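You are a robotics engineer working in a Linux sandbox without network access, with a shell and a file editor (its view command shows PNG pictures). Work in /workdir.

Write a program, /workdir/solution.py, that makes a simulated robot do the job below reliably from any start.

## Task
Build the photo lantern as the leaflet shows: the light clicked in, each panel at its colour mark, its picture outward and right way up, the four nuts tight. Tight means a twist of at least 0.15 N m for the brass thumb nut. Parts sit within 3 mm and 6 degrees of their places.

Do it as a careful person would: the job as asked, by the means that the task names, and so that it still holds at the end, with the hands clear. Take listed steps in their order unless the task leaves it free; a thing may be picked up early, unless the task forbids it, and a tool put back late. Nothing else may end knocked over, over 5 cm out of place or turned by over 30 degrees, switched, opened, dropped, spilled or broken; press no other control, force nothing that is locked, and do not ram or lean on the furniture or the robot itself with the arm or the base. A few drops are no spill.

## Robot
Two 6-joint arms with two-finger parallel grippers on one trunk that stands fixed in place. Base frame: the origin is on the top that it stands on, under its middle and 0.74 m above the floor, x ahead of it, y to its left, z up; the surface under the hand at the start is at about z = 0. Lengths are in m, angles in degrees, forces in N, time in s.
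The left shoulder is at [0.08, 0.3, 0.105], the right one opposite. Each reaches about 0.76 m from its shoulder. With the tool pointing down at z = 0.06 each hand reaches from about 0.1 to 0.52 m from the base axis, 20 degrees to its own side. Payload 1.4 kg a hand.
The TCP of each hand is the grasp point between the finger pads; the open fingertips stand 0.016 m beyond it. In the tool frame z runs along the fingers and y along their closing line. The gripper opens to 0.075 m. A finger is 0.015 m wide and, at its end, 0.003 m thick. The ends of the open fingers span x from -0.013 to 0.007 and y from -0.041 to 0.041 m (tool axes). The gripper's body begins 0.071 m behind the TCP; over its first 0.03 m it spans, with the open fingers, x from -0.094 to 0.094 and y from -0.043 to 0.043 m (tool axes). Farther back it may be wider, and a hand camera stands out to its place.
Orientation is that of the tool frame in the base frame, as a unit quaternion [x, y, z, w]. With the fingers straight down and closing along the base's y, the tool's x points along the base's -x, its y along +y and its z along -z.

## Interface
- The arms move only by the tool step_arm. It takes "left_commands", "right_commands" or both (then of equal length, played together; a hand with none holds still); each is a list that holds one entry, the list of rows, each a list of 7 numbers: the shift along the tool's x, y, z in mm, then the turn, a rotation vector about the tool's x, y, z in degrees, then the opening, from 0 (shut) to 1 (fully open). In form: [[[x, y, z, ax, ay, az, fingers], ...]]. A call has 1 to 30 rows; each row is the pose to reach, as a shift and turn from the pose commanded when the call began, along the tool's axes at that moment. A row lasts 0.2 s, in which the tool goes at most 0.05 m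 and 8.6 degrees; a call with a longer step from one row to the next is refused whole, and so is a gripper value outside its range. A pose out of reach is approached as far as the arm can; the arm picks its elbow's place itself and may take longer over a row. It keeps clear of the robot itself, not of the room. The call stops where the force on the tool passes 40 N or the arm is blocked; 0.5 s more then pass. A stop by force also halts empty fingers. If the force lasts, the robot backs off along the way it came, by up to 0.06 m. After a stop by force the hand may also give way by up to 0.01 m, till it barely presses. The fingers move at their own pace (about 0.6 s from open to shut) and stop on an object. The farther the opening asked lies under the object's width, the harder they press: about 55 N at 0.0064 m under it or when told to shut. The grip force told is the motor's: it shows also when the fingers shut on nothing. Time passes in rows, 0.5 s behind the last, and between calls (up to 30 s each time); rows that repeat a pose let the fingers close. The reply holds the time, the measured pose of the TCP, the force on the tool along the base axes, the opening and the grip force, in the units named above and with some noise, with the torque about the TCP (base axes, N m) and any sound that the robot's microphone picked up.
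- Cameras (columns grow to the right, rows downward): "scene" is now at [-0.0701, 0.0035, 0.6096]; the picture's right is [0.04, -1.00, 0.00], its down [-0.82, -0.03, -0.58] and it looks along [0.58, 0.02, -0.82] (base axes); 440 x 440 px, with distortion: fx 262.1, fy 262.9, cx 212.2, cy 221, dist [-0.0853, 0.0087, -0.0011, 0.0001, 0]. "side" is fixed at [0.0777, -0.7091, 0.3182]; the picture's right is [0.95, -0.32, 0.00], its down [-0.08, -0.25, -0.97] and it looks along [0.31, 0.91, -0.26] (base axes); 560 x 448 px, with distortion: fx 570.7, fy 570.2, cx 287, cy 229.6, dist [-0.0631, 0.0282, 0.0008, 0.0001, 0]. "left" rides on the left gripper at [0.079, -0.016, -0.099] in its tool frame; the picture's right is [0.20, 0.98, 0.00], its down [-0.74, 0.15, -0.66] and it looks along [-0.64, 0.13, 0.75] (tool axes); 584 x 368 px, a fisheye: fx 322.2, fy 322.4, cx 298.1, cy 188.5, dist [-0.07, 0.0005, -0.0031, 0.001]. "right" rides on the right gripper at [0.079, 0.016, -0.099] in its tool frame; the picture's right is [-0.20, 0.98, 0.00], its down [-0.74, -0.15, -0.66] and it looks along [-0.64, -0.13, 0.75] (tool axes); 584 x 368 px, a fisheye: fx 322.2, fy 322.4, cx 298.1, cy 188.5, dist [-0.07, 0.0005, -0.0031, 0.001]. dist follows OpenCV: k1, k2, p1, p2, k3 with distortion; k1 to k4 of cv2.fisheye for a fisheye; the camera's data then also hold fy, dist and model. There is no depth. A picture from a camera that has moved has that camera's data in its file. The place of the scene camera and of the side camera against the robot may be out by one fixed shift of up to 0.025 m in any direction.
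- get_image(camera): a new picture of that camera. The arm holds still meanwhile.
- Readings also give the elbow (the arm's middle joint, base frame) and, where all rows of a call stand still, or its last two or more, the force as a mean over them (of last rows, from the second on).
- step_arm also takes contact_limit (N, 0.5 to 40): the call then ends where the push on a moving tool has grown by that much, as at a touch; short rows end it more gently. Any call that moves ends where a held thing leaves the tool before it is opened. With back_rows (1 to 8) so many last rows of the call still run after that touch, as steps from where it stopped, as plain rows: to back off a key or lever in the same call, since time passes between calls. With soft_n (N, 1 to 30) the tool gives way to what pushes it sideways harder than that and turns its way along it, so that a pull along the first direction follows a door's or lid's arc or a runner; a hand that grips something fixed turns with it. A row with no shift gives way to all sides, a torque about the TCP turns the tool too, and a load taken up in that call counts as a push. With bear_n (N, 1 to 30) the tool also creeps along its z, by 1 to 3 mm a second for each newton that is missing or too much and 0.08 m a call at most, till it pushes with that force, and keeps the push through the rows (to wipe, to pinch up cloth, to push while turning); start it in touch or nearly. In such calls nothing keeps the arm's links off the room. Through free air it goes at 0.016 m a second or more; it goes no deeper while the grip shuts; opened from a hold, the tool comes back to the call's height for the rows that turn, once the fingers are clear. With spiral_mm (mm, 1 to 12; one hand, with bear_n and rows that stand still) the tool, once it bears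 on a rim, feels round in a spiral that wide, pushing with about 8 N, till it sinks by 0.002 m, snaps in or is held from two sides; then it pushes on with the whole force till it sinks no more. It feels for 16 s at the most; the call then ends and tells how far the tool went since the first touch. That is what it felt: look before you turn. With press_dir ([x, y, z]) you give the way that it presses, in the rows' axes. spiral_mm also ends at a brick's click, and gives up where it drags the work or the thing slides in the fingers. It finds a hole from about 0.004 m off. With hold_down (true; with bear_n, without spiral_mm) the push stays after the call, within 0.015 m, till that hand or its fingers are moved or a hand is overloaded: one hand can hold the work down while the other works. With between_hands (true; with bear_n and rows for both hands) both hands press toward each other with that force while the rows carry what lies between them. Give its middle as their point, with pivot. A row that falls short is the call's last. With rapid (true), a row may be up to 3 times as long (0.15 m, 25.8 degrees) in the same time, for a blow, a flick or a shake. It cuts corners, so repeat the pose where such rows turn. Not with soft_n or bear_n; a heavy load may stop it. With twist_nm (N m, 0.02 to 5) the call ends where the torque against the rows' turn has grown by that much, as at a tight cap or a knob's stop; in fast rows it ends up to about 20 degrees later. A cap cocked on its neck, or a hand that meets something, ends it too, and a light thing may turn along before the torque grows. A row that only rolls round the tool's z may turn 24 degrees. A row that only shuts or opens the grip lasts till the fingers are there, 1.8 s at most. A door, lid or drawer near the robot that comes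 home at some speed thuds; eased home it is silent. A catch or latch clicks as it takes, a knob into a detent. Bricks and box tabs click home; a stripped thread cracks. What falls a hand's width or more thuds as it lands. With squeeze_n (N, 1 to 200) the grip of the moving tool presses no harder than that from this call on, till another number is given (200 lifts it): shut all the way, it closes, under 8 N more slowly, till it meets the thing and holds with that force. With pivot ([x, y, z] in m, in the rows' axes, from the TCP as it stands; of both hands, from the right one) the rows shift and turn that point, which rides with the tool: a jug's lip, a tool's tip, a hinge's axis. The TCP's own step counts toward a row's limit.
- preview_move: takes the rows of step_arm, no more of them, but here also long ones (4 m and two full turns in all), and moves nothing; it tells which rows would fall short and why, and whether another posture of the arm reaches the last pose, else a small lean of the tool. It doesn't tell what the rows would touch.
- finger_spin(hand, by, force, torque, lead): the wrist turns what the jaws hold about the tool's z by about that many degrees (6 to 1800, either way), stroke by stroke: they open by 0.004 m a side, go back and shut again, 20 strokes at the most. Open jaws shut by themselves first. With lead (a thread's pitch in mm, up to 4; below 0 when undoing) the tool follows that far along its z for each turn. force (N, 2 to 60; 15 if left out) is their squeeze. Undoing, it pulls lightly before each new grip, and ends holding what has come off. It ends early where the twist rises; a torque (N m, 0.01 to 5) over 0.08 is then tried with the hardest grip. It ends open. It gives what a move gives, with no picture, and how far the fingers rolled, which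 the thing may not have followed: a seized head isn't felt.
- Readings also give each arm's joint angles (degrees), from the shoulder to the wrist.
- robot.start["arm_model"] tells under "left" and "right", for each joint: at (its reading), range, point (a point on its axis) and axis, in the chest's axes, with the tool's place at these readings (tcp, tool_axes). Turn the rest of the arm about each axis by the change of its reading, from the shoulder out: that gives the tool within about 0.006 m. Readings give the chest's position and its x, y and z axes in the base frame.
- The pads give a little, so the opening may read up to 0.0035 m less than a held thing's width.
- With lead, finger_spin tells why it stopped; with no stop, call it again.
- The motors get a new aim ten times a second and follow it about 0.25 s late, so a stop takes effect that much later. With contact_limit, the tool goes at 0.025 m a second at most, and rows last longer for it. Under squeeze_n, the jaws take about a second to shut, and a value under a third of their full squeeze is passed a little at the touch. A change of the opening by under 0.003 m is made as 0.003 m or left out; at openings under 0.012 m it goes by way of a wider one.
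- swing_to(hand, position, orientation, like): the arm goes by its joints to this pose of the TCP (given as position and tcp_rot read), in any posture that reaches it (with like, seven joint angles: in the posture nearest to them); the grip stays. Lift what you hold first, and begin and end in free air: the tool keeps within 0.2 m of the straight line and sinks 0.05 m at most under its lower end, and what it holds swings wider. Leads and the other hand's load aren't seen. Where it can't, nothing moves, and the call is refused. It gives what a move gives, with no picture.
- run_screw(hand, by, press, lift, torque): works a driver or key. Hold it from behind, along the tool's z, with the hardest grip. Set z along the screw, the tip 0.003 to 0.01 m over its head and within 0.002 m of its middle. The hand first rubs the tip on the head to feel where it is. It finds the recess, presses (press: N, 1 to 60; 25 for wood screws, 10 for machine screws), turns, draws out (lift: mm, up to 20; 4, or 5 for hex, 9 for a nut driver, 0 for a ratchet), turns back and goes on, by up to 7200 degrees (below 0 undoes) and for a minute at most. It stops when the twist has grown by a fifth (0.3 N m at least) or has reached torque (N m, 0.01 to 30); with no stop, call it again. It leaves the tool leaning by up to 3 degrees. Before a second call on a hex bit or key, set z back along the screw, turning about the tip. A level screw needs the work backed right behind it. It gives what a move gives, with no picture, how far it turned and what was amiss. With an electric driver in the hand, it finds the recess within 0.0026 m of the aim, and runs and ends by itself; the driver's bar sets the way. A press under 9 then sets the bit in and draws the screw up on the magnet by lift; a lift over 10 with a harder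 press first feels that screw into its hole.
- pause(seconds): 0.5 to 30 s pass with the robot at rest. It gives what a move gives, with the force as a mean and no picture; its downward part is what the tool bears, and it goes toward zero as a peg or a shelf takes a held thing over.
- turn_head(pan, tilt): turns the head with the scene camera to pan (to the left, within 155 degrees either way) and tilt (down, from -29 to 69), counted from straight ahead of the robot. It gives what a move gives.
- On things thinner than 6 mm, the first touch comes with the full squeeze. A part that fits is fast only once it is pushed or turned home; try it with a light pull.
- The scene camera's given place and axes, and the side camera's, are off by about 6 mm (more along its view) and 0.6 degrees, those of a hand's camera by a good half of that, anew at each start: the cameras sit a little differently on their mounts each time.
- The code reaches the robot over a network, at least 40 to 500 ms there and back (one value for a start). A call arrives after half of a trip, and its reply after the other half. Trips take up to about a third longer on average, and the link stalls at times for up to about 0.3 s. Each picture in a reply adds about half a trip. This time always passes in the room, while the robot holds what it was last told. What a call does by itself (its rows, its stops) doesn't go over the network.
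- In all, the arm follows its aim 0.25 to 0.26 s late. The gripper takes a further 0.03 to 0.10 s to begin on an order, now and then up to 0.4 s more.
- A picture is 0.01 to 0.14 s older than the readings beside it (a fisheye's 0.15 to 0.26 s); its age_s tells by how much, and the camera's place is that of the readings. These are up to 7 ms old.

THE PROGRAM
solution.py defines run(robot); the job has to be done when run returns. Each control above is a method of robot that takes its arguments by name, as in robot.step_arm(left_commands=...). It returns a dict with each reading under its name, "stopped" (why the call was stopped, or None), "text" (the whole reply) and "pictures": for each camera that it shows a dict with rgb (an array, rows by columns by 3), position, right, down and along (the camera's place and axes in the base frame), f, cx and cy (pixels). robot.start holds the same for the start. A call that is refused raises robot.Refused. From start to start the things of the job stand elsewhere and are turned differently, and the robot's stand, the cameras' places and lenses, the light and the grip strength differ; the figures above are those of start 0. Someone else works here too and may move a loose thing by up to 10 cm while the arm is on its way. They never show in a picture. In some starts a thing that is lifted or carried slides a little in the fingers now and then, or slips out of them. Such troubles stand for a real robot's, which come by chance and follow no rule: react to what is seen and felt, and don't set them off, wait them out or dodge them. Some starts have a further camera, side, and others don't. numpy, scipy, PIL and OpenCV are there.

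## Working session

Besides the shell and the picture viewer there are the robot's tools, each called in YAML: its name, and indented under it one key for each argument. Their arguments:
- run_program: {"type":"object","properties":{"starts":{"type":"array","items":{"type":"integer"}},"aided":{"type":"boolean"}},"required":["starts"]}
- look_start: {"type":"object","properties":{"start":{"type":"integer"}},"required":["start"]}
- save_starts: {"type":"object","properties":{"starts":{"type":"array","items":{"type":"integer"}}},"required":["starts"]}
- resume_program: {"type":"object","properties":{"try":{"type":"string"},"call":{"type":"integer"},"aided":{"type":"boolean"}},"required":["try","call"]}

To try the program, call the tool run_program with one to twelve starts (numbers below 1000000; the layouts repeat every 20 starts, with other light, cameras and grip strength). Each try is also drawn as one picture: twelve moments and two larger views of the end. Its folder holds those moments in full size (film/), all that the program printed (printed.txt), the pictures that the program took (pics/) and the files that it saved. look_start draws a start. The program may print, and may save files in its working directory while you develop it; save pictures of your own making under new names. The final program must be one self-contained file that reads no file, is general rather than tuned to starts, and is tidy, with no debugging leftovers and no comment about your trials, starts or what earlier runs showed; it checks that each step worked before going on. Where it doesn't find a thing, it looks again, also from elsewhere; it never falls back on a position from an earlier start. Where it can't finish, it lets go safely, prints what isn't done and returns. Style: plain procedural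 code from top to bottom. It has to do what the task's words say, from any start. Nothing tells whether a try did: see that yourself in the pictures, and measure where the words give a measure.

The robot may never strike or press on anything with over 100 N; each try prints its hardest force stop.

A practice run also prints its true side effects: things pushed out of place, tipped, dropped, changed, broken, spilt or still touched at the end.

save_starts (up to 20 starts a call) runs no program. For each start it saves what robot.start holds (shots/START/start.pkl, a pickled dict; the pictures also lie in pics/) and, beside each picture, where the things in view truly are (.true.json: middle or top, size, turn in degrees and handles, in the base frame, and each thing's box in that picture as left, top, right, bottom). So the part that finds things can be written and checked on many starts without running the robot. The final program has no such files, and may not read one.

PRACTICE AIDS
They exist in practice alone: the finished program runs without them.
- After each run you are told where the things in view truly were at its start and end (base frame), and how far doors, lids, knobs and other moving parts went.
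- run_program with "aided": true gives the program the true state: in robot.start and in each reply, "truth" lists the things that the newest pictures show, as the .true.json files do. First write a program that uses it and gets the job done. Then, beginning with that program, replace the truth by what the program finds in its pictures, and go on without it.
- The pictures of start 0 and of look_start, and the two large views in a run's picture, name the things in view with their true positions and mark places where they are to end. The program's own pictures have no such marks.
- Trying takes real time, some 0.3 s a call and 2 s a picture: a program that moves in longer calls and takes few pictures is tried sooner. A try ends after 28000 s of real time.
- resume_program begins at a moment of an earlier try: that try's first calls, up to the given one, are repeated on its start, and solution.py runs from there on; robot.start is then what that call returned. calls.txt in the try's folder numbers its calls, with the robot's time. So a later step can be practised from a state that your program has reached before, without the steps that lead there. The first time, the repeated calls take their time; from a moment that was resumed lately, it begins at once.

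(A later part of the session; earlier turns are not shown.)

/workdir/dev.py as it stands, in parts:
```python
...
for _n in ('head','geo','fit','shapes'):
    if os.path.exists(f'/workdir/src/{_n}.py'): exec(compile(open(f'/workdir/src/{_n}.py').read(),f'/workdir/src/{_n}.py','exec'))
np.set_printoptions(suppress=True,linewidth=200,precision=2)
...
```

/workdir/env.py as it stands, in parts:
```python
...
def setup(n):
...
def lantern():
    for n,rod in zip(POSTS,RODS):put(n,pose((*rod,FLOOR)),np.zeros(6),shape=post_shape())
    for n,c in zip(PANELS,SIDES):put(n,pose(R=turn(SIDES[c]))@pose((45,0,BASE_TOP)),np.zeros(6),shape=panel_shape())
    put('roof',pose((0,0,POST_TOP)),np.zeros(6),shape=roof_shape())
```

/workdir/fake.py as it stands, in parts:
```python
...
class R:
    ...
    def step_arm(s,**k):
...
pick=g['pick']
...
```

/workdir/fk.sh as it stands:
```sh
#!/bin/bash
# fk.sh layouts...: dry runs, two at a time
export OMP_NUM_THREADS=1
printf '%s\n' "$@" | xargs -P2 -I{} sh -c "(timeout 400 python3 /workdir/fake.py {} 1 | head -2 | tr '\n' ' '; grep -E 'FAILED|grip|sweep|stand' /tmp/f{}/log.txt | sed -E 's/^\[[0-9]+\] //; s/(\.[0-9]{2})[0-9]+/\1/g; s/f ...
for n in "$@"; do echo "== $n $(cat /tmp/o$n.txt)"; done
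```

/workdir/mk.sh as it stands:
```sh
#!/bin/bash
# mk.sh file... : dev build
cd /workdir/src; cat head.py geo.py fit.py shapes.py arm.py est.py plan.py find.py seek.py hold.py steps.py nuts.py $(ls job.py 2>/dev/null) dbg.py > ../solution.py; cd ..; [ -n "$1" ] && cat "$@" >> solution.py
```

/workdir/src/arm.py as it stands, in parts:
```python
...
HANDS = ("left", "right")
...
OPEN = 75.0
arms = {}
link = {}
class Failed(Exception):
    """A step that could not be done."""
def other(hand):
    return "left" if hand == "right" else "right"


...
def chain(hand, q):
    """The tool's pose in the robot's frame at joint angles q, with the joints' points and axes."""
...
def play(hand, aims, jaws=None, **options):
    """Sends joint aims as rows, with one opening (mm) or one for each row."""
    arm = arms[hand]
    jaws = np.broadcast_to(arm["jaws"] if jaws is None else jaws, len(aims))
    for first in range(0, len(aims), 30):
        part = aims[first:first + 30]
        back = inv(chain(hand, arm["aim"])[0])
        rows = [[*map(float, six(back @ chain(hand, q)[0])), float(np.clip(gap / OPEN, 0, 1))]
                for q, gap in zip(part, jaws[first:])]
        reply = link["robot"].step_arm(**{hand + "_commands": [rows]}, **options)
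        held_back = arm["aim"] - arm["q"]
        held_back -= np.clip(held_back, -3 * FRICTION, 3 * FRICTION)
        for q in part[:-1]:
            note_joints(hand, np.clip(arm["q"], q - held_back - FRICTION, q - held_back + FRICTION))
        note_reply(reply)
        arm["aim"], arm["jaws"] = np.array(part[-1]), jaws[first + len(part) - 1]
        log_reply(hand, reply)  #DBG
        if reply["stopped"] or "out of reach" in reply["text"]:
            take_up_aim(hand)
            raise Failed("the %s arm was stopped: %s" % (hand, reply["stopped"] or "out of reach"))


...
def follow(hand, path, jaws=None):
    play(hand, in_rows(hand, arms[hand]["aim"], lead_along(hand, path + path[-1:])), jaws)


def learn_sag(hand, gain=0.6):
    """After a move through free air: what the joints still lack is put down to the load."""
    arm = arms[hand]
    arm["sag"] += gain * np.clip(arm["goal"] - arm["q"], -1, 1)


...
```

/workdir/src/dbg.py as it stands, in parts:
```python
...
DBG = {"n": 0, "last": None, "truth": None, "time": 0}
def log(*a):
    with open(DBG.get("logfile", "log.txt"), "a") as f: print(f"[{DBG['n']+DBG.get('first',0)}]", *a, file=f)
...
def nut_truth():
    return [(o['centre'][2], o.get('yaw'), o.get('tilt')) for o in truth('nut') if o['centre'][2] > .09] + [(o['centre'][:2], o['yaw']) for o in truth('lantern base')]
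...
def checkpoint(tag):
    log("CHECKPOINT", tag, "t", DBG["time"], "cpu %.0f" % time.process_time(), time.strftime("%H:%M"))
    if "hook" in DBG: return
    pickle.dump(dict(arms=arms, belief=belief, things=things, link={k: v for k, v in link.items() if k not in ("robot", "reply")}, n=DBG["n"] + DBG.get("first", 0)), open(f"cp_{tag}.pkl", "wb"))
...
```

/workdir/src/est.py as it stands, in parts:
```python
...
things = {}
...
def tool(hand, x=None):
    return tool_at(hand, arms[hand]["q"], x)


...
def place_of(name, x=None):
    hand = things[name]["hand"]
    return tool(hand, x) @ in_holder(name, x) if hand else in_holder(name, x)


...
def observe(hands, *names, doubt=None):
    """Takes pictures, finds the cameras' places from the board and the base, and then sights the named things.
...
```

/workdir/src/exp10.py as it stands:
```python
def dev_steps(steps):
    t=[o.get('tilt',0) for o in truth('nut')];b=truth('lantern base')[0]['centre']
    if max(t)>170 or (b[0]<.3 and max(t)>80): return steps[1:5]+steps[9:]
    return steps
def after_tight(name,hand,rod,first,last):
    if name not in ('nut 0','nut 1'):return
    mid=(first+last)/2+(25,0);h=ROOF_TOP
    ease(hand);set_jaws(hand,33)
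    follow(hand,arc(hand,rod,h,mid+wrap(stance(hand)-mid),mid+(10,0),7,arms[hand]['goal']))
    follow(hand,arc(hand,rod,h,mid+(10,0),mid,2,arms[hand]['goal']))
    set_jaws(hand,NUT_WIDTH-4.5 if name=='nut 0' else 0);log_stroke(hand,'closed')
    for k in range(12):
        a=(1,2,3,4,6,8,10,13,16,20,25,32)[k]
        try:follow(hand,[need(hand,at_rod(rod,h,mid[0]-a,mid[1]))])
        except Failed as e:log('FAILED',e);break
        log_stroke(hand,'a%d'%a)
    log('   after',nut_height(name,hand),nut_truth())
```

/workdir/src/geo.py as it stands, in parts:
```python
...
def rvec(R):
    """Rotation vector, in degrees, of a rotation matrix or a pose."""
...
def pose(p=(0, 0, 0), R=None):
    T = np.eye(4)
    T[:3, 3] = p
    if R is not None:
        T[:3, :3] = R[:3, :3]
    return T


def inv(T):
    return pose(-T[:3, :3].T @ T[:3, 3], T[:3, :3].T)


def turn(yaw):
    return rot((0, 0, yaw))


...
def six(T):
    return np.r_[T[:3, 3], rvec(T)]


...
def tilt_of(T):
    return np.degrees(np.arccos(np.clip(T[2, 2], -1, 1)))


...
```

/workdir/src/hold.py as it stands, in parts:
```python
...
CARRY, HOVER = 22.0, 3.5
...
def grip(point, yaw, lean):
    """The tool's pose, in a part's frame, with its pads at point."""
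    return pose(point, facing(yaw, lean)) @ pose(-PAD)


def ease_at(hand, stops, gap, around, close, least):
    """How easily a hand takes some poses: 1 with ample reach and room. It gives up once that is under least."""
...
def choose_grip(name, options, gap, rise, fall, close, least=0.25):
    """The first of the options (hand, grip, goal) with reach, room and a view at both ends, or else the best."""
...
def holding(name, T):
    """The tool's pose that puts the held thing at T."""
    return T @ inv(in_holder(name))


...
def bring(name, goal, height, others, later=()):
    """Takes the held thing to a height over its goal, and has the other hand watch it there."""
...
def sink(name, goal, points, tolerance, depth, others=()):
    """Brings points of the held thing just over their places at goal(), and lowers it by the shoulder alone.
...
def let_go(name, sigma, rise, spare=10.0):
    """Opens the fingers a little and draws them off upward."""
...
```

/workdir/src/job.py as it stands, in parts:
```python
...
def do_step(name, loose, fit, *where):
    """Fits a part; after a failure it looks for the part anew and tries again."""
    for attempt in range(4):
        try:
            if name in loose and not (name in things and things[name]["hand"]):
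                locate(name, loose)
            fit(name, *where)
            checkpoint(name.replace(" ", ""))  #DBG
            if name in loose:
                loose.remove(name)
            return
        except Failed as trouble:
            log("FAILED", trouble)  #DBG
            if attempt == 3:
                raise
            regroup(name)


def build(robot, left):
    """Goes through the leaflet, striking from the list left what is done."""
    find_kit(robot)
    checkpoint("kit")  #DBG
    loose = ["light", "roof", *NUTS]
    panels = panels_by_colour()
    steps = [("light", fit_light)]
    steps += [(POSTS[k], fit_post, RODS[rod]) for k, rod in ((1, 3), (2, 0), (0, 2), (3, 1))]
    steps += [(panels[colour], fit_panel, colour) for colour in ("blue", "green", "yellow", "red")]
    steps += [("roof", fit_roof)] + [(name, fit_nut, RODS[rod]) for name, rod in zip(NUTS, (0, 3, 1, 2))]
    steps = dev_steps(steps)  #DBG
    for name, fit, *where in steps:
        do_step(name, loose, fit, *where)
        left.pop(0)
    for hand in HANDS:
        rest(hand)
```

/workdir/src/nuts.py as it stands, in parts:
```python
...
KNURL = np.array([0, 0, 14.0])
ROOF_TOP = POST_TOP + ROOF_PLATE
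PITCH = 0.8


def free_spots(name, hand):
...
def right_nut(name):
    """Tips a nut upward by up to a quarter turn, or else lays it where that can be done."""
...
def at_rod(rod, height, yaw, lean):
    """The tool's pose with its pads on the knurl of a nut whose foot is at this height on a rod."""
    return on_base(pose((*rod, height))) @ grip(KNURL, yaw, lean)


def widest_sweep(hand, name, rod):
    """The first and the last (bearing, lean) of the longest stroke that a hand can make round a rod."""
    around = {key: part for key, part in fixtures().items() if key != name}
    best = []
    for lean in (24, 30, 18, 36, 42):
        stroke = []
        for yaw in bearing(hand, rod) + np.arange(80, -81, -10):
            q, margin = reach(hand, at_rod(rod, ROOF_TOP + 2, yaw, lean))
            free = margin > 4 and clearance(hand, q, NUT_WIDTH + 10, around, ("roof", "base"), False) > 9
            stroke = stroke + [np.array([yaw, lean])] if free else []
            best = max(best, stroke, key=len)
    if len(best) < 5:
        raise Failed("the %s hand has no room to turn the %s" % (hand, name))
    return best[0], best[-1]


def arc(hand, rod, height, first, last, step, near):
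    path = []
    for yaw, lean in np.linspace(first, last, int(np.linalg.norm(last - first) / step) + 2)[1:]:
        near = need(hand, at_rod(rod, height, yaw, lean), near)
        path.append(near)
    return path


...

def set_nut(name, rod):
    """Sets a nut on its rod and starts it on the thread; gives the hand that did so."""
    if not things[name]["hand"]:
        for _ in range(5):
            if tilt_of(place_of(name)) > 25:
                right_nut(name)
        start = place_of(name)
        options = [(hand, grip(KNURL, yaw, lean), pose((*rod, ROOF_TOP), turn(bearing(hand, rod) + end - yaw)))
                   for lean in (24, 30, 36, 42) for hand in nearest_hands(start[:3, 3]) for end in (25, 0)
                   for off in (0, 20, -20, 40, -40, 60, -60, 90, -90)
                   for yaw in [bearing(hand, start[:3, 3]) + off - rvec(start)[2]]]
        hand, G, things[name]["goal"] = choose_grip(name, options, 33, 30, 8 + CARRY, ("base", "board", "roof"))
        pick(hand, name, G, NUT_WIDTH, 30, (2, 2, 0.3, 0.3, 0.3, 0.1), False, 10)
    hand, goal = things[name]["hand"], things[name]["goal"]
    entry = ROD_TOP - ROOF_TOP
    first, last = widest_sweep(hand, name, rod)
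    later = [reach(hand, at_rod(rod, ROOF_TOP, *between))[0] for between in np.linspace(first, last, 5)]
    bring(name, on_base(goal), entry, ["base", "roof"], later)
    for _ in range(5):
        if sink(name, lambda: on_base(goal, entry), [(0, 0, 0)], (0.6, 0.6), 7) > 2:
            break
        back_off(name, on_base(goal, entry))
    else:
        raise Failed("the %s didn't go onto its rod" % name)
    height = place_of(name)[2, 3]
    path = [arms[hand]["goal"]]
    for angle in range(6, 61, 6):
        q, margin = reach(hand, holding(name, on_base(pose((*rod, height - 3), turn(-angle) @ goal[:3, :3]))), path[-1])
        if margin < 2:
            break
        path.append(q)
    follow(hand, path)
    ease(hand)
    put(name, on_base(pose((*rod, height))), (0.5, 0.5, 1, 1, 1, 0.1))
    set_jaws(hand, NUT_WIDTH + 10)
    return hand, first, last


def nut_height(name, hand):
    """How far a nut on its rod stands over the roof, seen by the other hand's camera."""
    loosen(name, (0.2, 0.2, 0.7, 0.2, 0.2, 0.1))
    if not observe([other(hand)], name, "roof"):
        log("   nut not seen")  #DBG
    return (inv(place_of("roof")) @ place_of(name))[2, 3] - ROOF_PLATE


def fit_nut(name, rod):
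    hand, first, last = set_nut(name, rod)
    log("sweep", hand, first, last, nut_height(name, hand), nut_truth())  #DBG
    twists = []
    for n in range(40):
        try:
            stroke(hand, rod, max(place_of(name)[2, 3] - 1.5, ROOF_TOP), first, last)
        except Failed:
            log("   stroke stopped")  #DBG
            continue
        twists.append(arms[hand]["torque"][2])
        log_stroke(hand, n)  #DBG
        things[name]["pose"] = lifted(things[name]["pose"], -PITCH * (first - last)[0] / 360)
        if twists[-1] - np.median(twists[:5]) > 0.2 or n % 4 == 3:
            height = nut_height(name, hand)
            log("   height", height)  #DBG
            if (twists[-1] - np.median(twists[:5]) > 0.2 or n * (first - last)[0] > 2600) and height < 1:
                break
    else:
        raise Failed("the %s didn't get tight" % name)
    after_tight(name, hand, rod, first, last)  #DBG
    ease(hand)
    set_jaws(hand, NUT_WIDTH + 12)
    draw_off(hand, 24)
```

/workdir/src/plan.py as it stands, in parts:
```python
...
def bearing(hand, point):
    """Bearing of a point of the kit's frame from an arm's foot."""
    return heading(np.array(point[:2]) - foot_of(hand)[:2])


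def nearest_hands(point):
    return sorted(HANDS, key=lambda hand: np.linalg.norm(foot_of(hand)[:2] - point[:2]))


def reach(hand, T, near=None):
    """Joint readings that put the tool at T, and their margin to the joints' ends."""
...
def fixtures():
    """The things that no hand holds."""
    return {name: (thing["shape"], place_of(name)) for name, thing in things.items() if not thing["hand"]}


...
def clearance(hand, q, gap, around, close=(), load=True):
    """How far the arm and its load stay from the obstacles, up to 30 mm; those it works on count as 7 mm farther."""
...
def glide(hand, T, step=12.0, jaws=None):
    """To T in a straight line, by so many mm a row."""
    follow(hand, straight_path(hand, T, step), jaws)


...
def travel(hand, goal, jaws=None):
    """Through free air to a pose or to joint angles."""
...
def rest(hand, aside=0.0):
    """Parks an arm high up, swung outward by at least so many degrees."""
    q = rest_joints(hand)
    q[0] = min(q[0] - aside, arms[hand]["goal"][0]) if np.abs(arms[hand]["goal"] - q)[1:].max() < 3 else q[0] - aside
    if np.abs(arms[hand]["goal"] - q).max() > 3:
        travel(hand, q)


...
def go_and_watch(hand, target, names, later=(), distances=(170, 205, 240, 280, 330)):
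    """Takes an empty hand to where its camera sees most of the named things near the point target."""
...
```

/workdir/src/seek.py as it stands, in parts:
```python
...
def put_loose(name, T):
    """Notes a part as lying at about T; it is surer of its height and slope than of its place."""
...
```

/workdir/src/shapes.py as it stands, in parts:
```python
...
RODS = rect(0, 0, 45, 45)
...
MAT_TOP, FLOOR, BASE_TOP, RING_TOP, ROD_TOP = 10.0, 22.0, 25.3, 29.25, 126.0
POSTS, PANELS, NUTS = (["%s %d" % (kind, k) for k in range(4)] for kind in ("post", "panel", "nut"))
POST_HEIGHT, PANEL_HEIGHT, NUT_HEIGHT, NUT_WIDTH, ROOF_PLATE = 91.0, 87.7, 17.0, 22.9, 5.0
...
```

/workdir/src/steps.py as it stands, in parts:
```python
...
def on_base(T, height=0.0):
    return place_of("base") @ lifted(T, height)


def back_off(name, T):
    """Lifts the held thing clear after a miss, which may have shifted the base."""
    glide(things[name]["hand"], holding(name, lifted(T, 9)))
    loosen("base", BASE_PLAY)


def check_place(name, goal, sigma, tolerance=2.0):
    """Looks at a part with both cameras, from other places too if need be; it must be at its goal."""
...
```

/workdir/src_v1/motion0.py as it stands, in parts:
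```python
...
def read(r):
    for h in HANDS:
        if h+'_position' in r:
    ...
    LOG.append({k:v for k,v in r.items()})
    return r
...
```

```bash
cd /workdir && grep -A14 Traceback /tmp/f1/log.txt | grep -E 'File|Error' | tail -8; tail -5 /tmp/f1/log.txt | cut -c1-200; cat > t30.py <<'E'
exec(open('env.py').read())
st=setup(0);lantern()
put_loose('nut 0',pose((-66,-284,10)))
for hand in HANDS:
  for rod in RODS[[0,2]]:
    for lean in (18,24,30,36,42):
        s=''
        for off in (80,60,40,20,0,-20,-40,-60,-80):
            q,m=reach(hand,at_rod(rod,ROOF_TOP+2,bearing(hand,rod)+off,lean))
            if m<0:s+='|   -   ';continue
            c={k:clearance(hand,q,33,{k:v},('roof','base')) for k,v in fixtures().items()};k=min(c,key=c.get)
            s+=f'|{m:2.0f} {k[:2]}{c[k]:2.0f}'
        print(hand[0],rod,lean,s)
E
OMP_NUM_THREADS=1 python3 t30.py
```

```text
  File "solution.py", line 2326, in run
  File "solution.py", line 2323, in main
  File "solution.py", line 2273, in build
  File "solution.py", line 2248, in do_step
  File "solution.py", line 1536, in locate
  File "/workdir/fake.py", line 29, in step_arm
    s.T[h]=s.T[h]@g['nudge'](rows[-1]);assert len(rows)<=30 and np.linalg.norm(np.diff(np.vstack([np.zeros(7),rows]),axis=0)[:,3:6],axis=1).max()<(25 if k.get('rapid') else 8.6)
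                                              ^^^^^^^^^^^^^^^^^^^^^^^^^^^^^^^^^^^^^^^^^^^^^^^^^^^^^^^^^^^^^^^^^^^^^^^^^^^^^^^^^^^^^^^^^^^^^^^^^^^^^^^^^^^^^^^^^^^^^^^^^^^^^^^^^^^
AssertionError

l [45. 45.] 18 | 4 pa 9|12 pa10|18 po 9|22 po10|24 po10|22 pa10|18 po10|12 po 9| 4 po10
l [45. 45.] 24 | 5 pa 9|16 pa 9|25 po 9|31 po 9|33 po10|31 pa 9|25 po 9|16 po 9| 5 po 9
l [45. 45.] 30 | 5 po 9|20 pa 8|32 po 8|39 po 8|41 po 8|39 po 8|32 pa 8|20 po 8| 5 po 8
l [45. 45.] 36 | 5 po 8|24 po 8|38 po 8|47 po 8|50 po 8|47 po 8|38 pa 8|24 po 8| 5 po 8
l [45. 45.] 42 | 4 po 8|27 po 8|45 po 8|56 po 8|59 po 8|56 po 8|45 po 8|27 po 8| 4 po 8
l [-45. -45.] 18 | 4 po10|12 po 9|18 po10|22 pa 9|24 pa10|22 po10|18 po 9|12 pa10| 4 pa10
l [-45. -45.] 24 | 5 po 9|16 po 9|25 po 9|31 pa 9|33 pa 9|31 po 9|25 po 9|16 pa 9| 5 pa 9
l [-45. -45.] 30 | 5 po 9|20 po 8|32 pa 8|39 po 8|41 po 8|39 po 8|32 po 8|20 pa 8| 5 po 9
l [-45. -45.] 36 | 5 po 8|24 po 8|38 pa 8|47 po 8|50 po 8|47 po 8|38 po 8|24 pa 8| 5 po 8
l [-45. -45.] 42 | 4 po 8|27 po 8|45 pa 8|56 po 8|59 po 8|56 po 8|45 pa 8|27 po 8| 4 po 8
r [45. 45.] 18 |   -   |   -   |   -   |   -   |   -   |   -   |   -   |   -   |   -   
r [45. 45.] 24 |   -   |   -   | 9 po 9|18 pa 9|20 po 9|18 pa 9| 9 po 9|   -   |   -   
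r [45. 45.] 30 |   -   | 2 po 8|21 po 9|30 po 8|33 pa 9|30 po 9|21 po 8| 2 po 9|   -   
r [45. 45.] 36 |   -   |11 po 8|31 po 9|41 po 8|45 po 8|41 po 8|31 pa 8|11 po 8|   -   
r [45. 45.] 42 |   -   |18 po 8|40 po 8|52 po 8|56 po 8|52 po 8|40 po 8|18 po 8|   -   
r [-45. -45.] 18 | 7 pa10|14 pa10|20 po10|24 po10|25 po10|24 po10|20 po10|14 po 9| 7 pa10
r [-45. -45.] 24 | 7 pa 9|18 po 9|26 po 9|32 po 9|33 po 9|32 po 9|26 po 9|18 po 9| 7 pa 9
r [-45. -45.] 30 | 7 po 9|21 po 8|32 po 9|39 po 8|42 po 8|39 po 8|32 po 9|21 po 8| 7 po 9
r [-45. -45.] 36 | 7 po 8|24 po 8|38 po 8|47 po 8|50 po 8|47 po 8|38 po 8|24 pa 8| 7 po 8
r [-45. -45.] 42 | 6 po 8|27 po 8|45 pa 8|55 po 8|58 po 8|55 po 8|45 po 8|27 pa 8| 6 po 8
```

```bash
cd /workdir && python3 - <<'E'
def sub(f,a,b,n=1):
    s=open('/workdir/src/'+f).read();assert s.count(a)>=1,(f,a);open('/workdir/src/'+f,'w').write(s.replace(a,b) if n==0 else s.replace(a,b,n))
s=open('src/arm.py').read()
a=s.index('    for first in range(0, len(aims), 30):');b=s.index('        held_back = arm["aim"]')
s=s[:a]+'''    while len(aims):
        back = inv(chain(hand, arm["aim"])[0])
        moves = np.array([six(back @ chain(hand, q)[0]) for q in aims[:30]])
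        turns = np.r_[np.linalg.norm(np.diff(moves[:, 3:], axis=0), axis=1), np.inf]
        n = 1 + np.argmax(turns > (25 if options.get("rapid") else 8.5))
        part, aims, gaps, jaws = aims[:n], aims[n:], jaws[:n], jaws[n:]
        rows = np.c_[moves[:n], np.clip(gaps / OPEN, 0, 1)].tolist()
        try:
            reply = link["robot"].step_arm(**{hand + "_commands": [rows]}, **options)
        except link["robot"].Refused as reason:
            arm["goal"] = arm["aim"] - arm["sag"]
            raise Failed("a move of the %s arm was refused: %s" % (hand, reason))
'''+s[b:]
s=s.replace('np.array(part[-1]), jaws[first + len(part) - 1]','np.array(part[-1]), gaps[-1]')
open('src/arm.py','w').write(s)

s=open('src/nuts.py').read()
s=s.replace('''PITCH = 0.8
''','''PITCH = 0.8
LANTERN = ("board", "base", "roof", *POSTS, *PANELS)
''')
a=s.index('def widest_sweep');b=s.index('def arc(')
s=s[:a]+'''def widest_sweep(hand, name, rod):
    """The stances (bearing, lean) of the longest clockwise stroke that a hand can make round a rod."""
    around = {key: part for key, part in fixtures().items() if key != name}
    best = []
    for lean in (24, 30, 18, 36, 42):
        sweep = []
        for yaw in bearing(hand, rod) + np.arange(75, -76, -10):
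            free = ease_at(hand, [at_rod(rod, ROOF_TOP + 2, yaw, lean)], NUT_WIDTH + 10, around, LANTERN, 0.9) > 0.9
            sweep = sweep + [(yaw, lean)] if free else []
            best = max(best, sweep, key=len)
        if len(best) > 13:
            break
    return np.array(best)


'''+s[b:]
a=s.index('def set_nut');b=s.index('def nut_height')
s=s[:a]+'''def set_nut(name, rod):
    """Sets a nut on its rod, collar down, and starts it on the thread."""
    entry = ROD_TOP - ROOF_TOP
    if not things[name]["hand"]:
        for _ in range(6):
            if tilt_of(place_of(name)) > 25:
                right_nut(name)
        start = place_of(name)
        if tilt_of(start) > 25:
            raise Failed("the %s couldn't be stood upright" % name)
        options = [(hand, grip(KNURL, yaw, lean), pose((*rod, ROOF_TOP), turn(bearing(hand, rod) + end - yaw)))
                   for lean in (24, 30, 36, 42) for hand in nearest_hands(start[:3, 3]) for end in (25, 0)
                   for off in (0, 20, -20, 40, -40, 60, -60, 90, -90)
                   for yaw in [bearing(hand, start[:3, 3]) + off - rvec(start)[2]]]
        hand, G, things[name]["goal"] = choose_grip(name, options, 33, 30, entry + CARRY, (*LANTERN, "room"))
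        pick(hand, name, G, NUT_WIDTH, 30, (2, 2, 0.3, 0.3, 0.3, 0.1), False, 10)
    hand, goal = things[name]["hand"], things[name]["goal"]
    turned = [reach(hand, holding(name, on_base(goal) @ pose(R=turn(-angle))))[0] for angle in (30, 60)]
    bring(name, on_base(goal), entry, ["base", "roof"], turned)
    for _ in range(5):
        if sink(name, lambda: on_base(goal, entry), [(0, 0, 0)], (0.6, 0.6), 7) > 2:
            break
        back_off(name, on_base(goal, entry))
    else:
        raise Failed("the %s didn't go onto its rod" % name)
    height = place_of(name)[2, 3]
    path = [arms[hand]["goal"]]
    for angle in range(6, 61, 6):
        q, margin = reach(hand, holding(name, on_base(pose((*rod, height - 3), turn(-angle) @ goal[:3, :3]))), path[-1])
        if margin < 2:
            break
        path.append(q)
    follow(hand, path)
    let_go(name, np.ones(6), 26)
    check_place(name, pose((*rod, ROOF_TOP + 3)), (0.5, 0.5, 1.5, 1, 1, 0.1), 3.5)


'''+s[b:]
a=s.index('def fit_nut');b=s.index('    twists = []')
s=s[:a]+'''def tighten(name, rod):
    """Runs a nut down its rod, stroke by stroke, with the hand that turns it best."""
    near = min(HANDS, key=lambda hand: np.linalg.norm(tool(hand)[:2, 3] - rod))
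    sweeps = {hand: widest_sweep(hand, name, rod) for hand in HANDS}
    hand = max(HANDS, key=lambda hand: len(sweeps[hand]) + 4.5 * (hand == near))
    if len(sweeps[hand]) < 5:
        raise Failed("there is no room to turn the %s" % name)
    first, last = sweeps[hand][[0, -1]]
    if hand != near:
        rest(near)
    height = place_of(name)[2, 3]
    travel(hand, at_rod(rod, height + 24, *(first + last) / 2), NUT_WIDTH + 22)
    later = [reach(hand, at_rod(rod, ROOF_TOP, *between))[0] for between in np.linspace(first, last, 5)]
    go_and_watch(other(hand), np.array([*rod, height + 8]), [name, "roof"], later)
    observe(HANDS, name, "roof")
    for above in (10, 0):
        glide(hand, at_rod(rod, height + above, *(first + last) / 2), 6, NUT_WIDTH + 12)
        learn_sag(hand, 0.8)
    log("sweep", hand, first, last, nut_height(name, hand), nut_truth())  #DBG
'''+s[b:]
open('src/nuts.py','w').write(s)
sub('job.py','''[(name, fit_nut, RODS[rod]) for name, rod in zip(NUTS, (0, 3, 1, 2))]''','''[(name, fit, RODS[rod]) for name, rod in zip(NUTS, (0, 3, 1, 2))
                                     for fit in (set_nut, tighten)]''')
sub('job.py','checkpoint(name.replace(" ", ""))','checkpoint(name.replace(" ", "") + "t" * (fit is tighten))')
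E
./mk.sh; ./fk.sh 2 0 1 15
```

```text
== 2 time 1078 calls 571  light 1.0 left |post 1 1.0 left |post 2 1.0 left |post 0 1.0 left |post 3 1.0 left |panel 0 0.80 right |stand 1.0 [ -30. -125. 10. 0. 0. 136.38]|panel 2 1.0 right |stand 1.0 [ -30. -125. 10. 0. 0. -43.62]|panel 1 1.0 left |panel 3 1.0 right |roof 1.0 left |nut 0 1.0 left |sweep left 24. 46.17..-103.83|nut 1 1.0 right |sweep right 30. 111.49..-18.51|nut 2 1.0 right |sweep right 36. 126.78..-3.22|nut 3 1.0 right |sweep right 24. 130.76..-19.24|
== 0 time 1070 calls 575  light 1.0 left |post 1 1.0 left |post 2 1.0 left |post 0 1.0 left |post 3 1.0 left |panel 0 1.0 right |stand 1.0 [ -30. -125. 10. 0. 0. 130.14]|panel 2 1.0 right |stand 1.0 [ -30. -125. 10. 0. 0. -49.86]|panel 1 1.0 left |panel 3 1.0 right |roof 1.0 left |nut 0 1.0 right |sweep right 42. 114.69..-15.31|nut 1 1.0 right |sweep right 24. 106.86..-23.14|nut 2 1.0 right |sweep right 24. 123.69..-6.31|nut 3 1.0 right |sweep right 24. 126.33..-23.67|
== 1 time 1102 calls 580  light 1.0 left |post 1 1.0 left |post 2 1.0 left |post 0 1.0 left |post 3 1.0 left |panel 0 1.0 right |stand 1.0 [ 60. -125. 10. 0. 0. -174.09]|panel 2 1.0 right |stand 1.0 [ 60. -125. 10. 0. 0. 5.91]|panel 1 1.0 left |panel 3 1.0 right |roof 1.0 left |nut 0 1.0 right |sweep right 30. 119.44..-10.56|nut 1 1.0 right |sweep right 24. 121.75..-28.25|nut 2 1.0 right |sweep right 24. 139.6..-10.4|nut 3 1.0 right |sweep right 24. 133...-17.|
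== 15 time 1067 calls 559  light 1.0 left |post 1 1.0 left |post 2 1.0 left |post 0 1.0 left |post 3 1.0 left |panel 0 1.0 right |panel 2 1.0 right |panel 1 1.0 left |panel 3 1.0 right |roof 1.0 left |nut 0 1.0 right |sweep right 30. 110.63..-19.37|nut 1 1.0 right |sweep right 24. 111.47..-38.53|nut 2 1.0 right |sweep right 24. 129.96..-20.04|nut 3 1.0 right |sweep right 24. 120.88..-29.12|
```

```bash
cd /workdir && ./mk.sh src/exp10.py && (nohup sh -c 'for i in $(seq 200); do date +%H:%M; free -m | sed -n 2p; top -bn1 | sed -n "8,15p"; sleep 60; done' > /tmp/mon.txt 2>&1 &) ; sleep 1; echo ok
```

```text
ok
```

run_program:
  starts: [5,15,0,2,1,12]
  aided: true

```text
start 5: the program ran to its end; ended at 52 s after 26 calls; force stops 0; side effects: none; picture: runs/016_start5/film.png
truly, at the start (base frame, m): lantern post middle [0.407, 0.18, 0.056], turned -90.0 degrees; red lantern panel middle [0.375, -0.23, 0.054], turned -90.0 degrees; lantern post middle [0.345, 0.18, 0.056], turned -90.0 degrees; yellow lantern panel middle [0.309, -0.122, 0.054], turned -90.0 degrees; lantern post middle [0.407, 0.25, 0.056], turned -90.0 degrees; green lantern panel middle [0.309, -0.23, 0.054], turned -90.0 degrees; lantern post middle [0.345, 0.25, 0.056], turned -90.0 degrees; blue lantern panel middle [0.375, -0.122, 0.054], turned -90.0 degrees; lantern roof middle [0.196, 0.325, 0.028], turned 110.0 degrees; lantern puck light middle [0.421, -0.014, 0.023], turned 124.0 degrees; brass thumb nut middle [0.217, -0.092, 0.019], turned -90.0 degrees; brass thumb nut middle [0.138, -0.119, 0.009], turned 81.0 degrees; brass thumb nut middle [0.155, -0.178, 0.011], turned -99.0 degrees; brass thumb nut middle [0.232, -0.251, 0.019], turned 46.0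 degrees; lantern base middle [0.283, 0.03, 0.068], turned -90.0 degrees; lantern kit board middle [0.305, 0.03, 0.013], turned -90.0 degrees
truly, at the end (base frame, m): lantern post middle [0.407, 0.18, 0.056], turned -90.0 degrees; red lantern panel middle [0.375, -0.23, 0.054], turned -90.0 degrees; lantern post middle [0.345, 0.18, 0.056], turned -90.0 degrees; yellow lantern panel middle [0.309, -0.122, 0.054], turned -90.0 degrees; lantern post middle [0.407, 0.25, 0.056], turned -90.0 degrees; green lantern panel middle [0.309, -0.23, 0.054], turned -90.0 degrees; lantern post middle [0.345, 0.25, 0.056], turned -90.0 degrees; blue lantern panel middle [0.375, -0.122, 0.054], turned -90.0 degrees; lantern roof middle [0.196, 0.325, 0.028], turned 110.0 degrees; lantern puck light middle [0.421, -0.014, 0.023], turned 124.0 degrees; brass thumb nut middle [0.217, -0.092, 0.019], turned -90.0 degrees; brass thumb nut middle [0.138, -0.119, 0.009], turned 81.0 degrees; brass thumb nut middle [0.155, -0.178, 0.011], turned -99.0 degrees; brass thumb nut middle [0.232, -0.251, 0.019], turned 46.0 degrees; orange club t-shirt middle [0.265, -0.584, 0.033], its own corners (two of the hem, then the upper outer ends) [[0.199, -0.587, 0.002], [0.256, -0.589, 0.001], [0.293, -0.683, 0.001], [0.208, -0.506, 0.006]], the middle of its top edge [0.347, -0.59, 0.002], 20% lying open
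ENDED IndexError('list index out of range')

start 15: the program ran to its end; ended at 57 s after 27 calls; force stops 0; side effects: none; picture: runs/016_start15/film.png
truly, at the start (base frame, m): lantern post middle [0.457, 0.13, 0.056], turned -90.0 degrees; red lantern panel middle [0.425, -0.28, 0.054], turned -90.0 degrees; lantern post middle [0.395, 0.13, 0.056], turned -90.0 degrees; yellow lantern panel middle [0.359, -0.172, 0.054], turned -90.0 degrees; lantern post middle [0.457, 0.2, 0.056], turned -90.0 degrees; green lantern panel middle [0.359, -0.28, 0.054], turned -90.0 degrees; lantern post middle [0.395, 0.2, 0.056], turned -90.0 degrees; blue lantern panel middle [0.425, -0.172, 0.054], turned -90.0 degrees; lantern roof middle [0.224, 0.226, 0.028], turned -179.0 degrees; lantern puck light middle [0.468, 0.007, 0.023], turned 25.0 degrees; brass thumb nut middle [0.25, -0.114, 0.019], turned -70.0 degrees; brass thumb nut middle [0.221, -0.166, 0.019], turned -19.0 degrees; brass thumb nut middle [0.253, -0.26, 0.019], turned 31.0 degrees; brass thumb nut middle [0.242, -0.378, 0.009], turned 95.0 degrees; lantern kit board middle [0.355, -0.02, 0.013], turned -90.0 degrees; lantern base middle [0.333, -0.02, 0.068], turned -90.0 degrees
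truly, at the end (base frame, m): lantern post middle [0.457, 0.13, 0.056], turned -90.0 degrees; red lantern panel middle [0.425, -0.28, 0.054], turned -90.0 degrees; lantern post middle [0.395, 0.13, 0.056], turned -90.0 degrees; yellow lantern panel middle [0.359, -0.172, 0.054], turned -90.0 degrees; lantern post middle [0.457, 0.2, 0.056], turned -90.0 degrees; green lantern panel middle [0.359, -0.28, 0.054], turned -90.0 degrees; lantern post middle [0.395, 0.2, 0.056], turned -90.0 degrees; blue lantern panel middle [0.425, -0.172, 0.054], turned -90.0 degrees; lantern roof middle [0.224, 0.226, 0.028], turned -179.0 degrees; lantern puck light middle [0.468, 0.007, 0.023], turned 25.0 degrees; brass thumb nut middle [0.25, -0.114, 0.019], turned -70.0 degrees; brass thumb nut middle [0.221, -0.166, 0.019], turned -19.0 degrees; brass thumb nut middle [0.253, -0.26, 0.019], turned 31.0 degrees; brass thumb nut middle [0.242, -0.378, 0.009], turned 95.0 degrees; orange club t-shirt middle [0.315, -0.634, 0.033], its own corners (two of the hem, then the upper outer ends) [[0.249, -0.637, 0.002], [0.306, -0.639, 0.001], [0.343, -0.733, 0.001], [0.258, -0.556, 0.006]], the middle of its top edge [0.397, -0.64, 0.002], 20% lying open
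ENDED IndexError('list index out of range')

start 0: the program ran to its end; ended at 52 s after 28 calls; force stops 0; side effects: none; picture: runs/016_start0/film.png
truly, at the start (base frame, m): lantern post middle [0.457, 0.18, 0.056], turned -90.0 degrees; red lantern panel middle [0.425, -0.23, 0.054], turned -90.0 degrees; lantern post middle [0.395, 0.18, 0.056], turned -90.0 degrees; yellow lantern panel middle [0.359, -0.122, 0.054], turned -90.0 degrees; lantern post middle [0.457, 0.25, 0.056], turned -90.0 degrees; green lantern panel middle [0.359, -0.23, 0.054], turned -90.0 degrees; lantern post middle [0.395, 0.25, 0.056], turned -90.0 degrees; blue lantern panel middle [0.425, -0.122, 0.054], turned -90.0 degrees; lantern roof middle [0.274, 0.211, 0.028], turned -46.0 degrees; lantern puck light middle [0.469, 0.067, 0.023], turned -5.0 degrees; brass thumb nut middle [0.205, -0.065, 0.011], turned 93.0 degrees; brass thumb nut middle [0.226, -0.124, 0.019], turned -26.0 degrees; brass thumb nut middle [0.286, -0.185, 0.019], turned 178.0 degrees; brass thumb nut middle [0.267, -0.254, 0.019], turned -90.0 degrees; lantern base middle [0.333, 0.03, 0.068], turned -90.0 degrees; lantern kit board middle [0.355, 0.03, 0.013], turned -90.0 degrees
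truly, at the end (base frame, m): lantern post middle [0.457, 0.18, 0.056], turned -90.0 degrees; red lantern panel middle [0.425, -0.23, 0.054], turned -90.0 degrees; lantern post middle [0.395, 0.18, 0.056], turned -90.0 degrees; yellow lantern panel middle [0.359, -0.122, 0.054], turned -90.0 degrees; lantern post middle [0.457, 0.25, 0.056], turned -90.0 degrees; green lantern panel middle [0.359, -0.23, 0.054], turned -90.0 degrees; lantern post middle [0.395, 0.25, 0.056], turned -90.0 degrees; blue lantern panel middle [0.425, -0.122, 0.054], turned -90.0 degrees; lantern roof middle [0.274, 0.211, 0.028], turned -46.0 degrees; lantern puck light middle [0.469, 0.067, 0.023], turned -5.0 degrees; brass thumb nut middle [0.205, -0.065, 0.011], turned 93.0 degrees; brass thumb nut middle [0.226, -0.124, 0.019], turned -26.0 degrees; brass thumb nut middle [0.286, -0.185, 0.019], turned 178.0 degrees; brass thumb nut middle [0.267, -0.254, 0.019], turned -90.0 degrees; orange club t-shirt middle [0.315, -0.584, 0.033], its own corners (two of the hem, then the upper outer ends) [[0.249, -0.587, 0.002], [0.306, -0.589, 0.001], [0.343, -0.683, 0.001], [0.258, -0.506, 0.006]], the middle of its top edge [0.397, -0.59, 0.002], 20% lying open
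ENDED IndexError('list index out of range')

start 2: the program ran to its end; ended at 42 s after 25 calls; force stops 0; side effects: none; picture: runs/016_start2/film.png
truly, at the start (base frame, m): lantern post middle [0.457, 0.23, 0.056], turned -90.0 degrees; red lantern panel middle [0.425, -0.18, 0.054], turned -90.0 degrees; lantern post middle [0.395, 0.23, 0.056], turned -90.0 degrees; yellow lantern panel middle [0.359, -0.072, 0.054], turned -90.0 degrees; lantern post middle [0.457, 0.3, 0.056], turned -90.0 degrees; green lantern panel middle [0.359, -0.18, 0.054], turned -90.0 degrees; lantern post middle [0.395, 0.3, 0.056], turned -90.0 degrees; blue lantern panel middle [0.425, -0.072, 0.054], turned -90.0 degrees; lantern roof middle [0.251, 0.352, 0.028], turned 65.0 degrees; lantern puck light middle [0.436, 0.077, 0.023], turned -170.0 degrees; brass thumb nut middle [0.272, -0.008, 0.019], turned -105.0 degrees; brass thumb nut middle [0.228, -0.11, 0.019], turned 38.0 degrees; brass thumb nut middle [0.178, -0.151, 0.009], turned -3.0 degrees; brass thumb nut middle [0.267, -0.204, 0.019], turned -90.0 degrees; lantern base middle [0.333, 0.08, 0.068], turned -90.0 degrees; lantern kit board middle [0.355, 0.08, 0.013], turned -90.0 degrees
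truly, at the end (base frame, m): lantern post middle [0.457, 0.23, 0.056], turned -90.0 degrees; red lantern panel middle [0.425, -0.18, 0.054], turned -90.0 degrees; lantern post middle [0.395, 0.23, 0.056], turned -90.0 degrees; yellow lantern panel middle [0.359, -0.072, 0.054], turned -90.0 degrees; lantern post middle [0.457, 0.3, 0.056], turned -90.0 degrees; green lantern panel middle [0.359, -0.18, 0.054], turned -90.0 degrees; lantern post middle [0.395, 0.3, 0.056], turned -90.0 degrees; blue lantern panel middle [0.425, -0.072, 0.054], turned -90.0 degrees; lantern roof middle [0.251, 0.352, 0.028], turned 65.0 degrees; lantern puck light middle [0.436, 0.077, 0.023], turned -170.0 degrees; brass thumb nut middle [0.272, -0.008, 0.019], turned -105.0 degrees; brass thumb nut middle [0.228, -0.11, 0.019], turned 38.0 degrees; brass thumb nut middle [0.178, -0.151, 0.009], turned -3.0 degrees; brass thumb nut middle [0.267, -0.204, 0.019], turned -90.0 degrees; orange club t-shirt middle [0.315, -0.534, 0.033], its own corners (two of the hem, then the upper outer ends) [[0.249, -0.537, 0.002], [0.306, -0.539, 0.001], [0.343, -0.633, 0.001], [0.258, -0.456, 0.006]], the middle of its top edge [0.397, -0.54, 0.002], 20% lying open
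ENDED IndexError('list index out of range')

start 1: the program ran to its end; ended at 53 s after 27 calls; force stops 0; side effects: none; picture: runs/016_start1/film.png
truly, at the start (base frame, m): lantern post middle [0.407, 0.18, 0.056], turned -90.0 degrees; red lantern panel middle [0.375, -0.23, 0.054], turned -90.0 degrees; lantern post middle [0.345, 0.18, 0.056], turned -90.0 degrees; yellow lantern panel middle [0.309, -0.122, 0.054], turned -90.0 degrees; lantern post middle [0.407, 0.25, 0.056], turned -90.0 degrees; green lantern panel middle [0.309, -0.23, 0.054], turned -90.0 degrees; lantern post middle [0.345, 0.25, 0.056], turned -90.0 degrees; blue lantern panel middle [0.375, -0.122, 0.054], turned -90.0 degrees; lantern roof middle [0.239, 0.308, 0.028], turned -66.0 degrees; lantern puck light middle [0.393, -0.022, 0.023], turned -101.0 degrees; brass thumb nut middle [0.232, -0.075, 0.019], turned 100.0 degrees; brass thumb nut middle [0.209, -0.173, 0.019], turned 111.0 degrees; brass thumb nut middle [0.129, -0.197, 0.009], turned 71.0 degrees; brass thumb nut middle [0.217, -0.254, 0.019], turned -90.0 degrees; lantern base middle [0.283, 0.03, 0.068], turned -90.0 degrees; lantern kit board middle [0.305, 0.03, 0.013], turned -90.0 degrees
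truly, at the end (base frame, m): lantern post middle [0.407, 0.18, 0.056], turned -90.0 degrees; red lantern panel middle [0.375, -0.23, 0.054], turned -90.0 degrees; lantern post middle [0.345, 0.18, 0.056], turned -90.0 degrees; yellow lantern panel middle [0.309, -0.122, 0.054], turned -90.0 degrees; lantern post middle [0.407, 0.25, 0.056], turned -90.0 degrees; green lantern panel middle [0.309, -0.23, 0.054], turned -90.0 degrees; lantern post middle [0.345, 0.25, 0.056], turned -90.0 degrees; blue lantern panel middle [0.375, -0.122, 0.054], turned -90.0 degrees; lantern roof middle [0.239, 0.308, 0.028], turned -66.0 degrees; lantern puck light middle [0.393, -0.022, 0.023], turned -101.0 degrees; brass thumb nut middle [0.232, -0.075, 0.019], turned 100.0 degrees; brass thumb nut middle [0.209, -0.173, 0.019], turned 111.0 degrees; brass thumb nut middle [0.129, -0.197, 0.009], turned 71.0 degrees; brass thumb nut middle [0.217, -0.254, 0.019], turned -90.0 degrees; orange club t-shirt middle [0.265, -0.584, 0.033], its own corners (two of the hem, then the upper outer ends) [[0.199, -0.587, 0.002], [0.256, -0.589, 0.001], [0.293, -0.683, 0.001], [0.208, -0.506, 0.006]], the middle of its top edge [0.347, -0.59, 0.002], 20% lying open
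ENDED IndexError('list index out of range')

start 12: the program ran to its end; ended at 247 s after 127 calls; force stops 0; side effects: none; picture: runs/016_start12/film.png
truly, at the start (base frame, m): lantern post middle [0.457, 0.23, 0.056], turned -90.0 degrees; red lantern panel middle [0.425, -0.18, 0.054], turned -90.0 degrees; lantern post middle [0.395, 0.23, 0.056], turned -90.0 degrees; yellow lantern panel middle [0.359, -0.072, 0.054], turned -90.0 degrees; lantern post middle [0.457, 0.3, 0.056], turned -90.0 degrees; green lantern panel middle [0.359, -0.18, 0.054], turned -90.0 degrees; lantern post middle [0.395, 0.3, 0.056], turned -90.0 degrees; blue lantern panel middle [0.425, -0.072, 0.054], turned -90.0 degrees; lantern roof middle [0.216, 0.312, 0.028], turned 169.0 degrees; lantern puck light middle [0.44, 0.118, 0.023], turned 107.0 degrees; brass thumb nut middle [0.207, -0.073, 0.009], turned -62.0 degrees; brass thumb nut middle [0.267, -0.096, 0.019], turned -90.0 degrees; brass thumb nut middle [0.234, -0.145, 0.019], turned 126.0 degrees; brass thumb nut middle [0.281, -0.173, 0.019], turned -167.0 degrees; lantern base middle [0.333, 0.08, 0.068], turned -90.0 degrees; lantern kit board middle [0.355, 0.08, 0.013], turned -90.0 degrees
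truly, at the end (base frame, m): lantern post middle [0.457, 0.23, 0.056], turned -90.0 degrees; red lantern panel middle [0.425, -0.18, 0.054], turned -90.0 degrees; lantern post middle [0.378, 0.125, 0.068], turned -90.0 degrees; yellow lantern panel middle [0.359, -0.072, 0.054], turned -90.0 degrees; lantern post middle [0.369, 0.257, 0.056], turned -104.0 degrees; green lantern panel middle [0.359, -0.18, 0.054], turned -90.0 degrees; lantern post middle [0.378, 0.035, 0.068], turned -90.0 degrees; blue lantern panel middle [0.425, -0.072, 0.054], turned -90.0 degrees; lantern roof middle [0.215, 0.312, 0.028], turned 169.0 degrees; lantern puck light middle [0.333, 0.08, 0.038], turned 73.0 degrees; brass thumb nut middle [0.207, -0.073, 0.009], turned -62.0 degrees; brass thumb nut middle [0.267, -0.096, 0.019], turned -90.0 degrees; brass thumb nut middle [0.234, -0.145, 0.019], turned 126.0 degrees; brass thumb nut middle [0.281, -0.173, 0.019], turned -167.0 degrees; lantern base middle [0.333, 0.08, 0.068], turned -90.0 degrees; lantern kit board middle [0.355, 0.08, 0.013], turned -90.0 degrees
ENDED Failed('the post 0 left the fingers')
```

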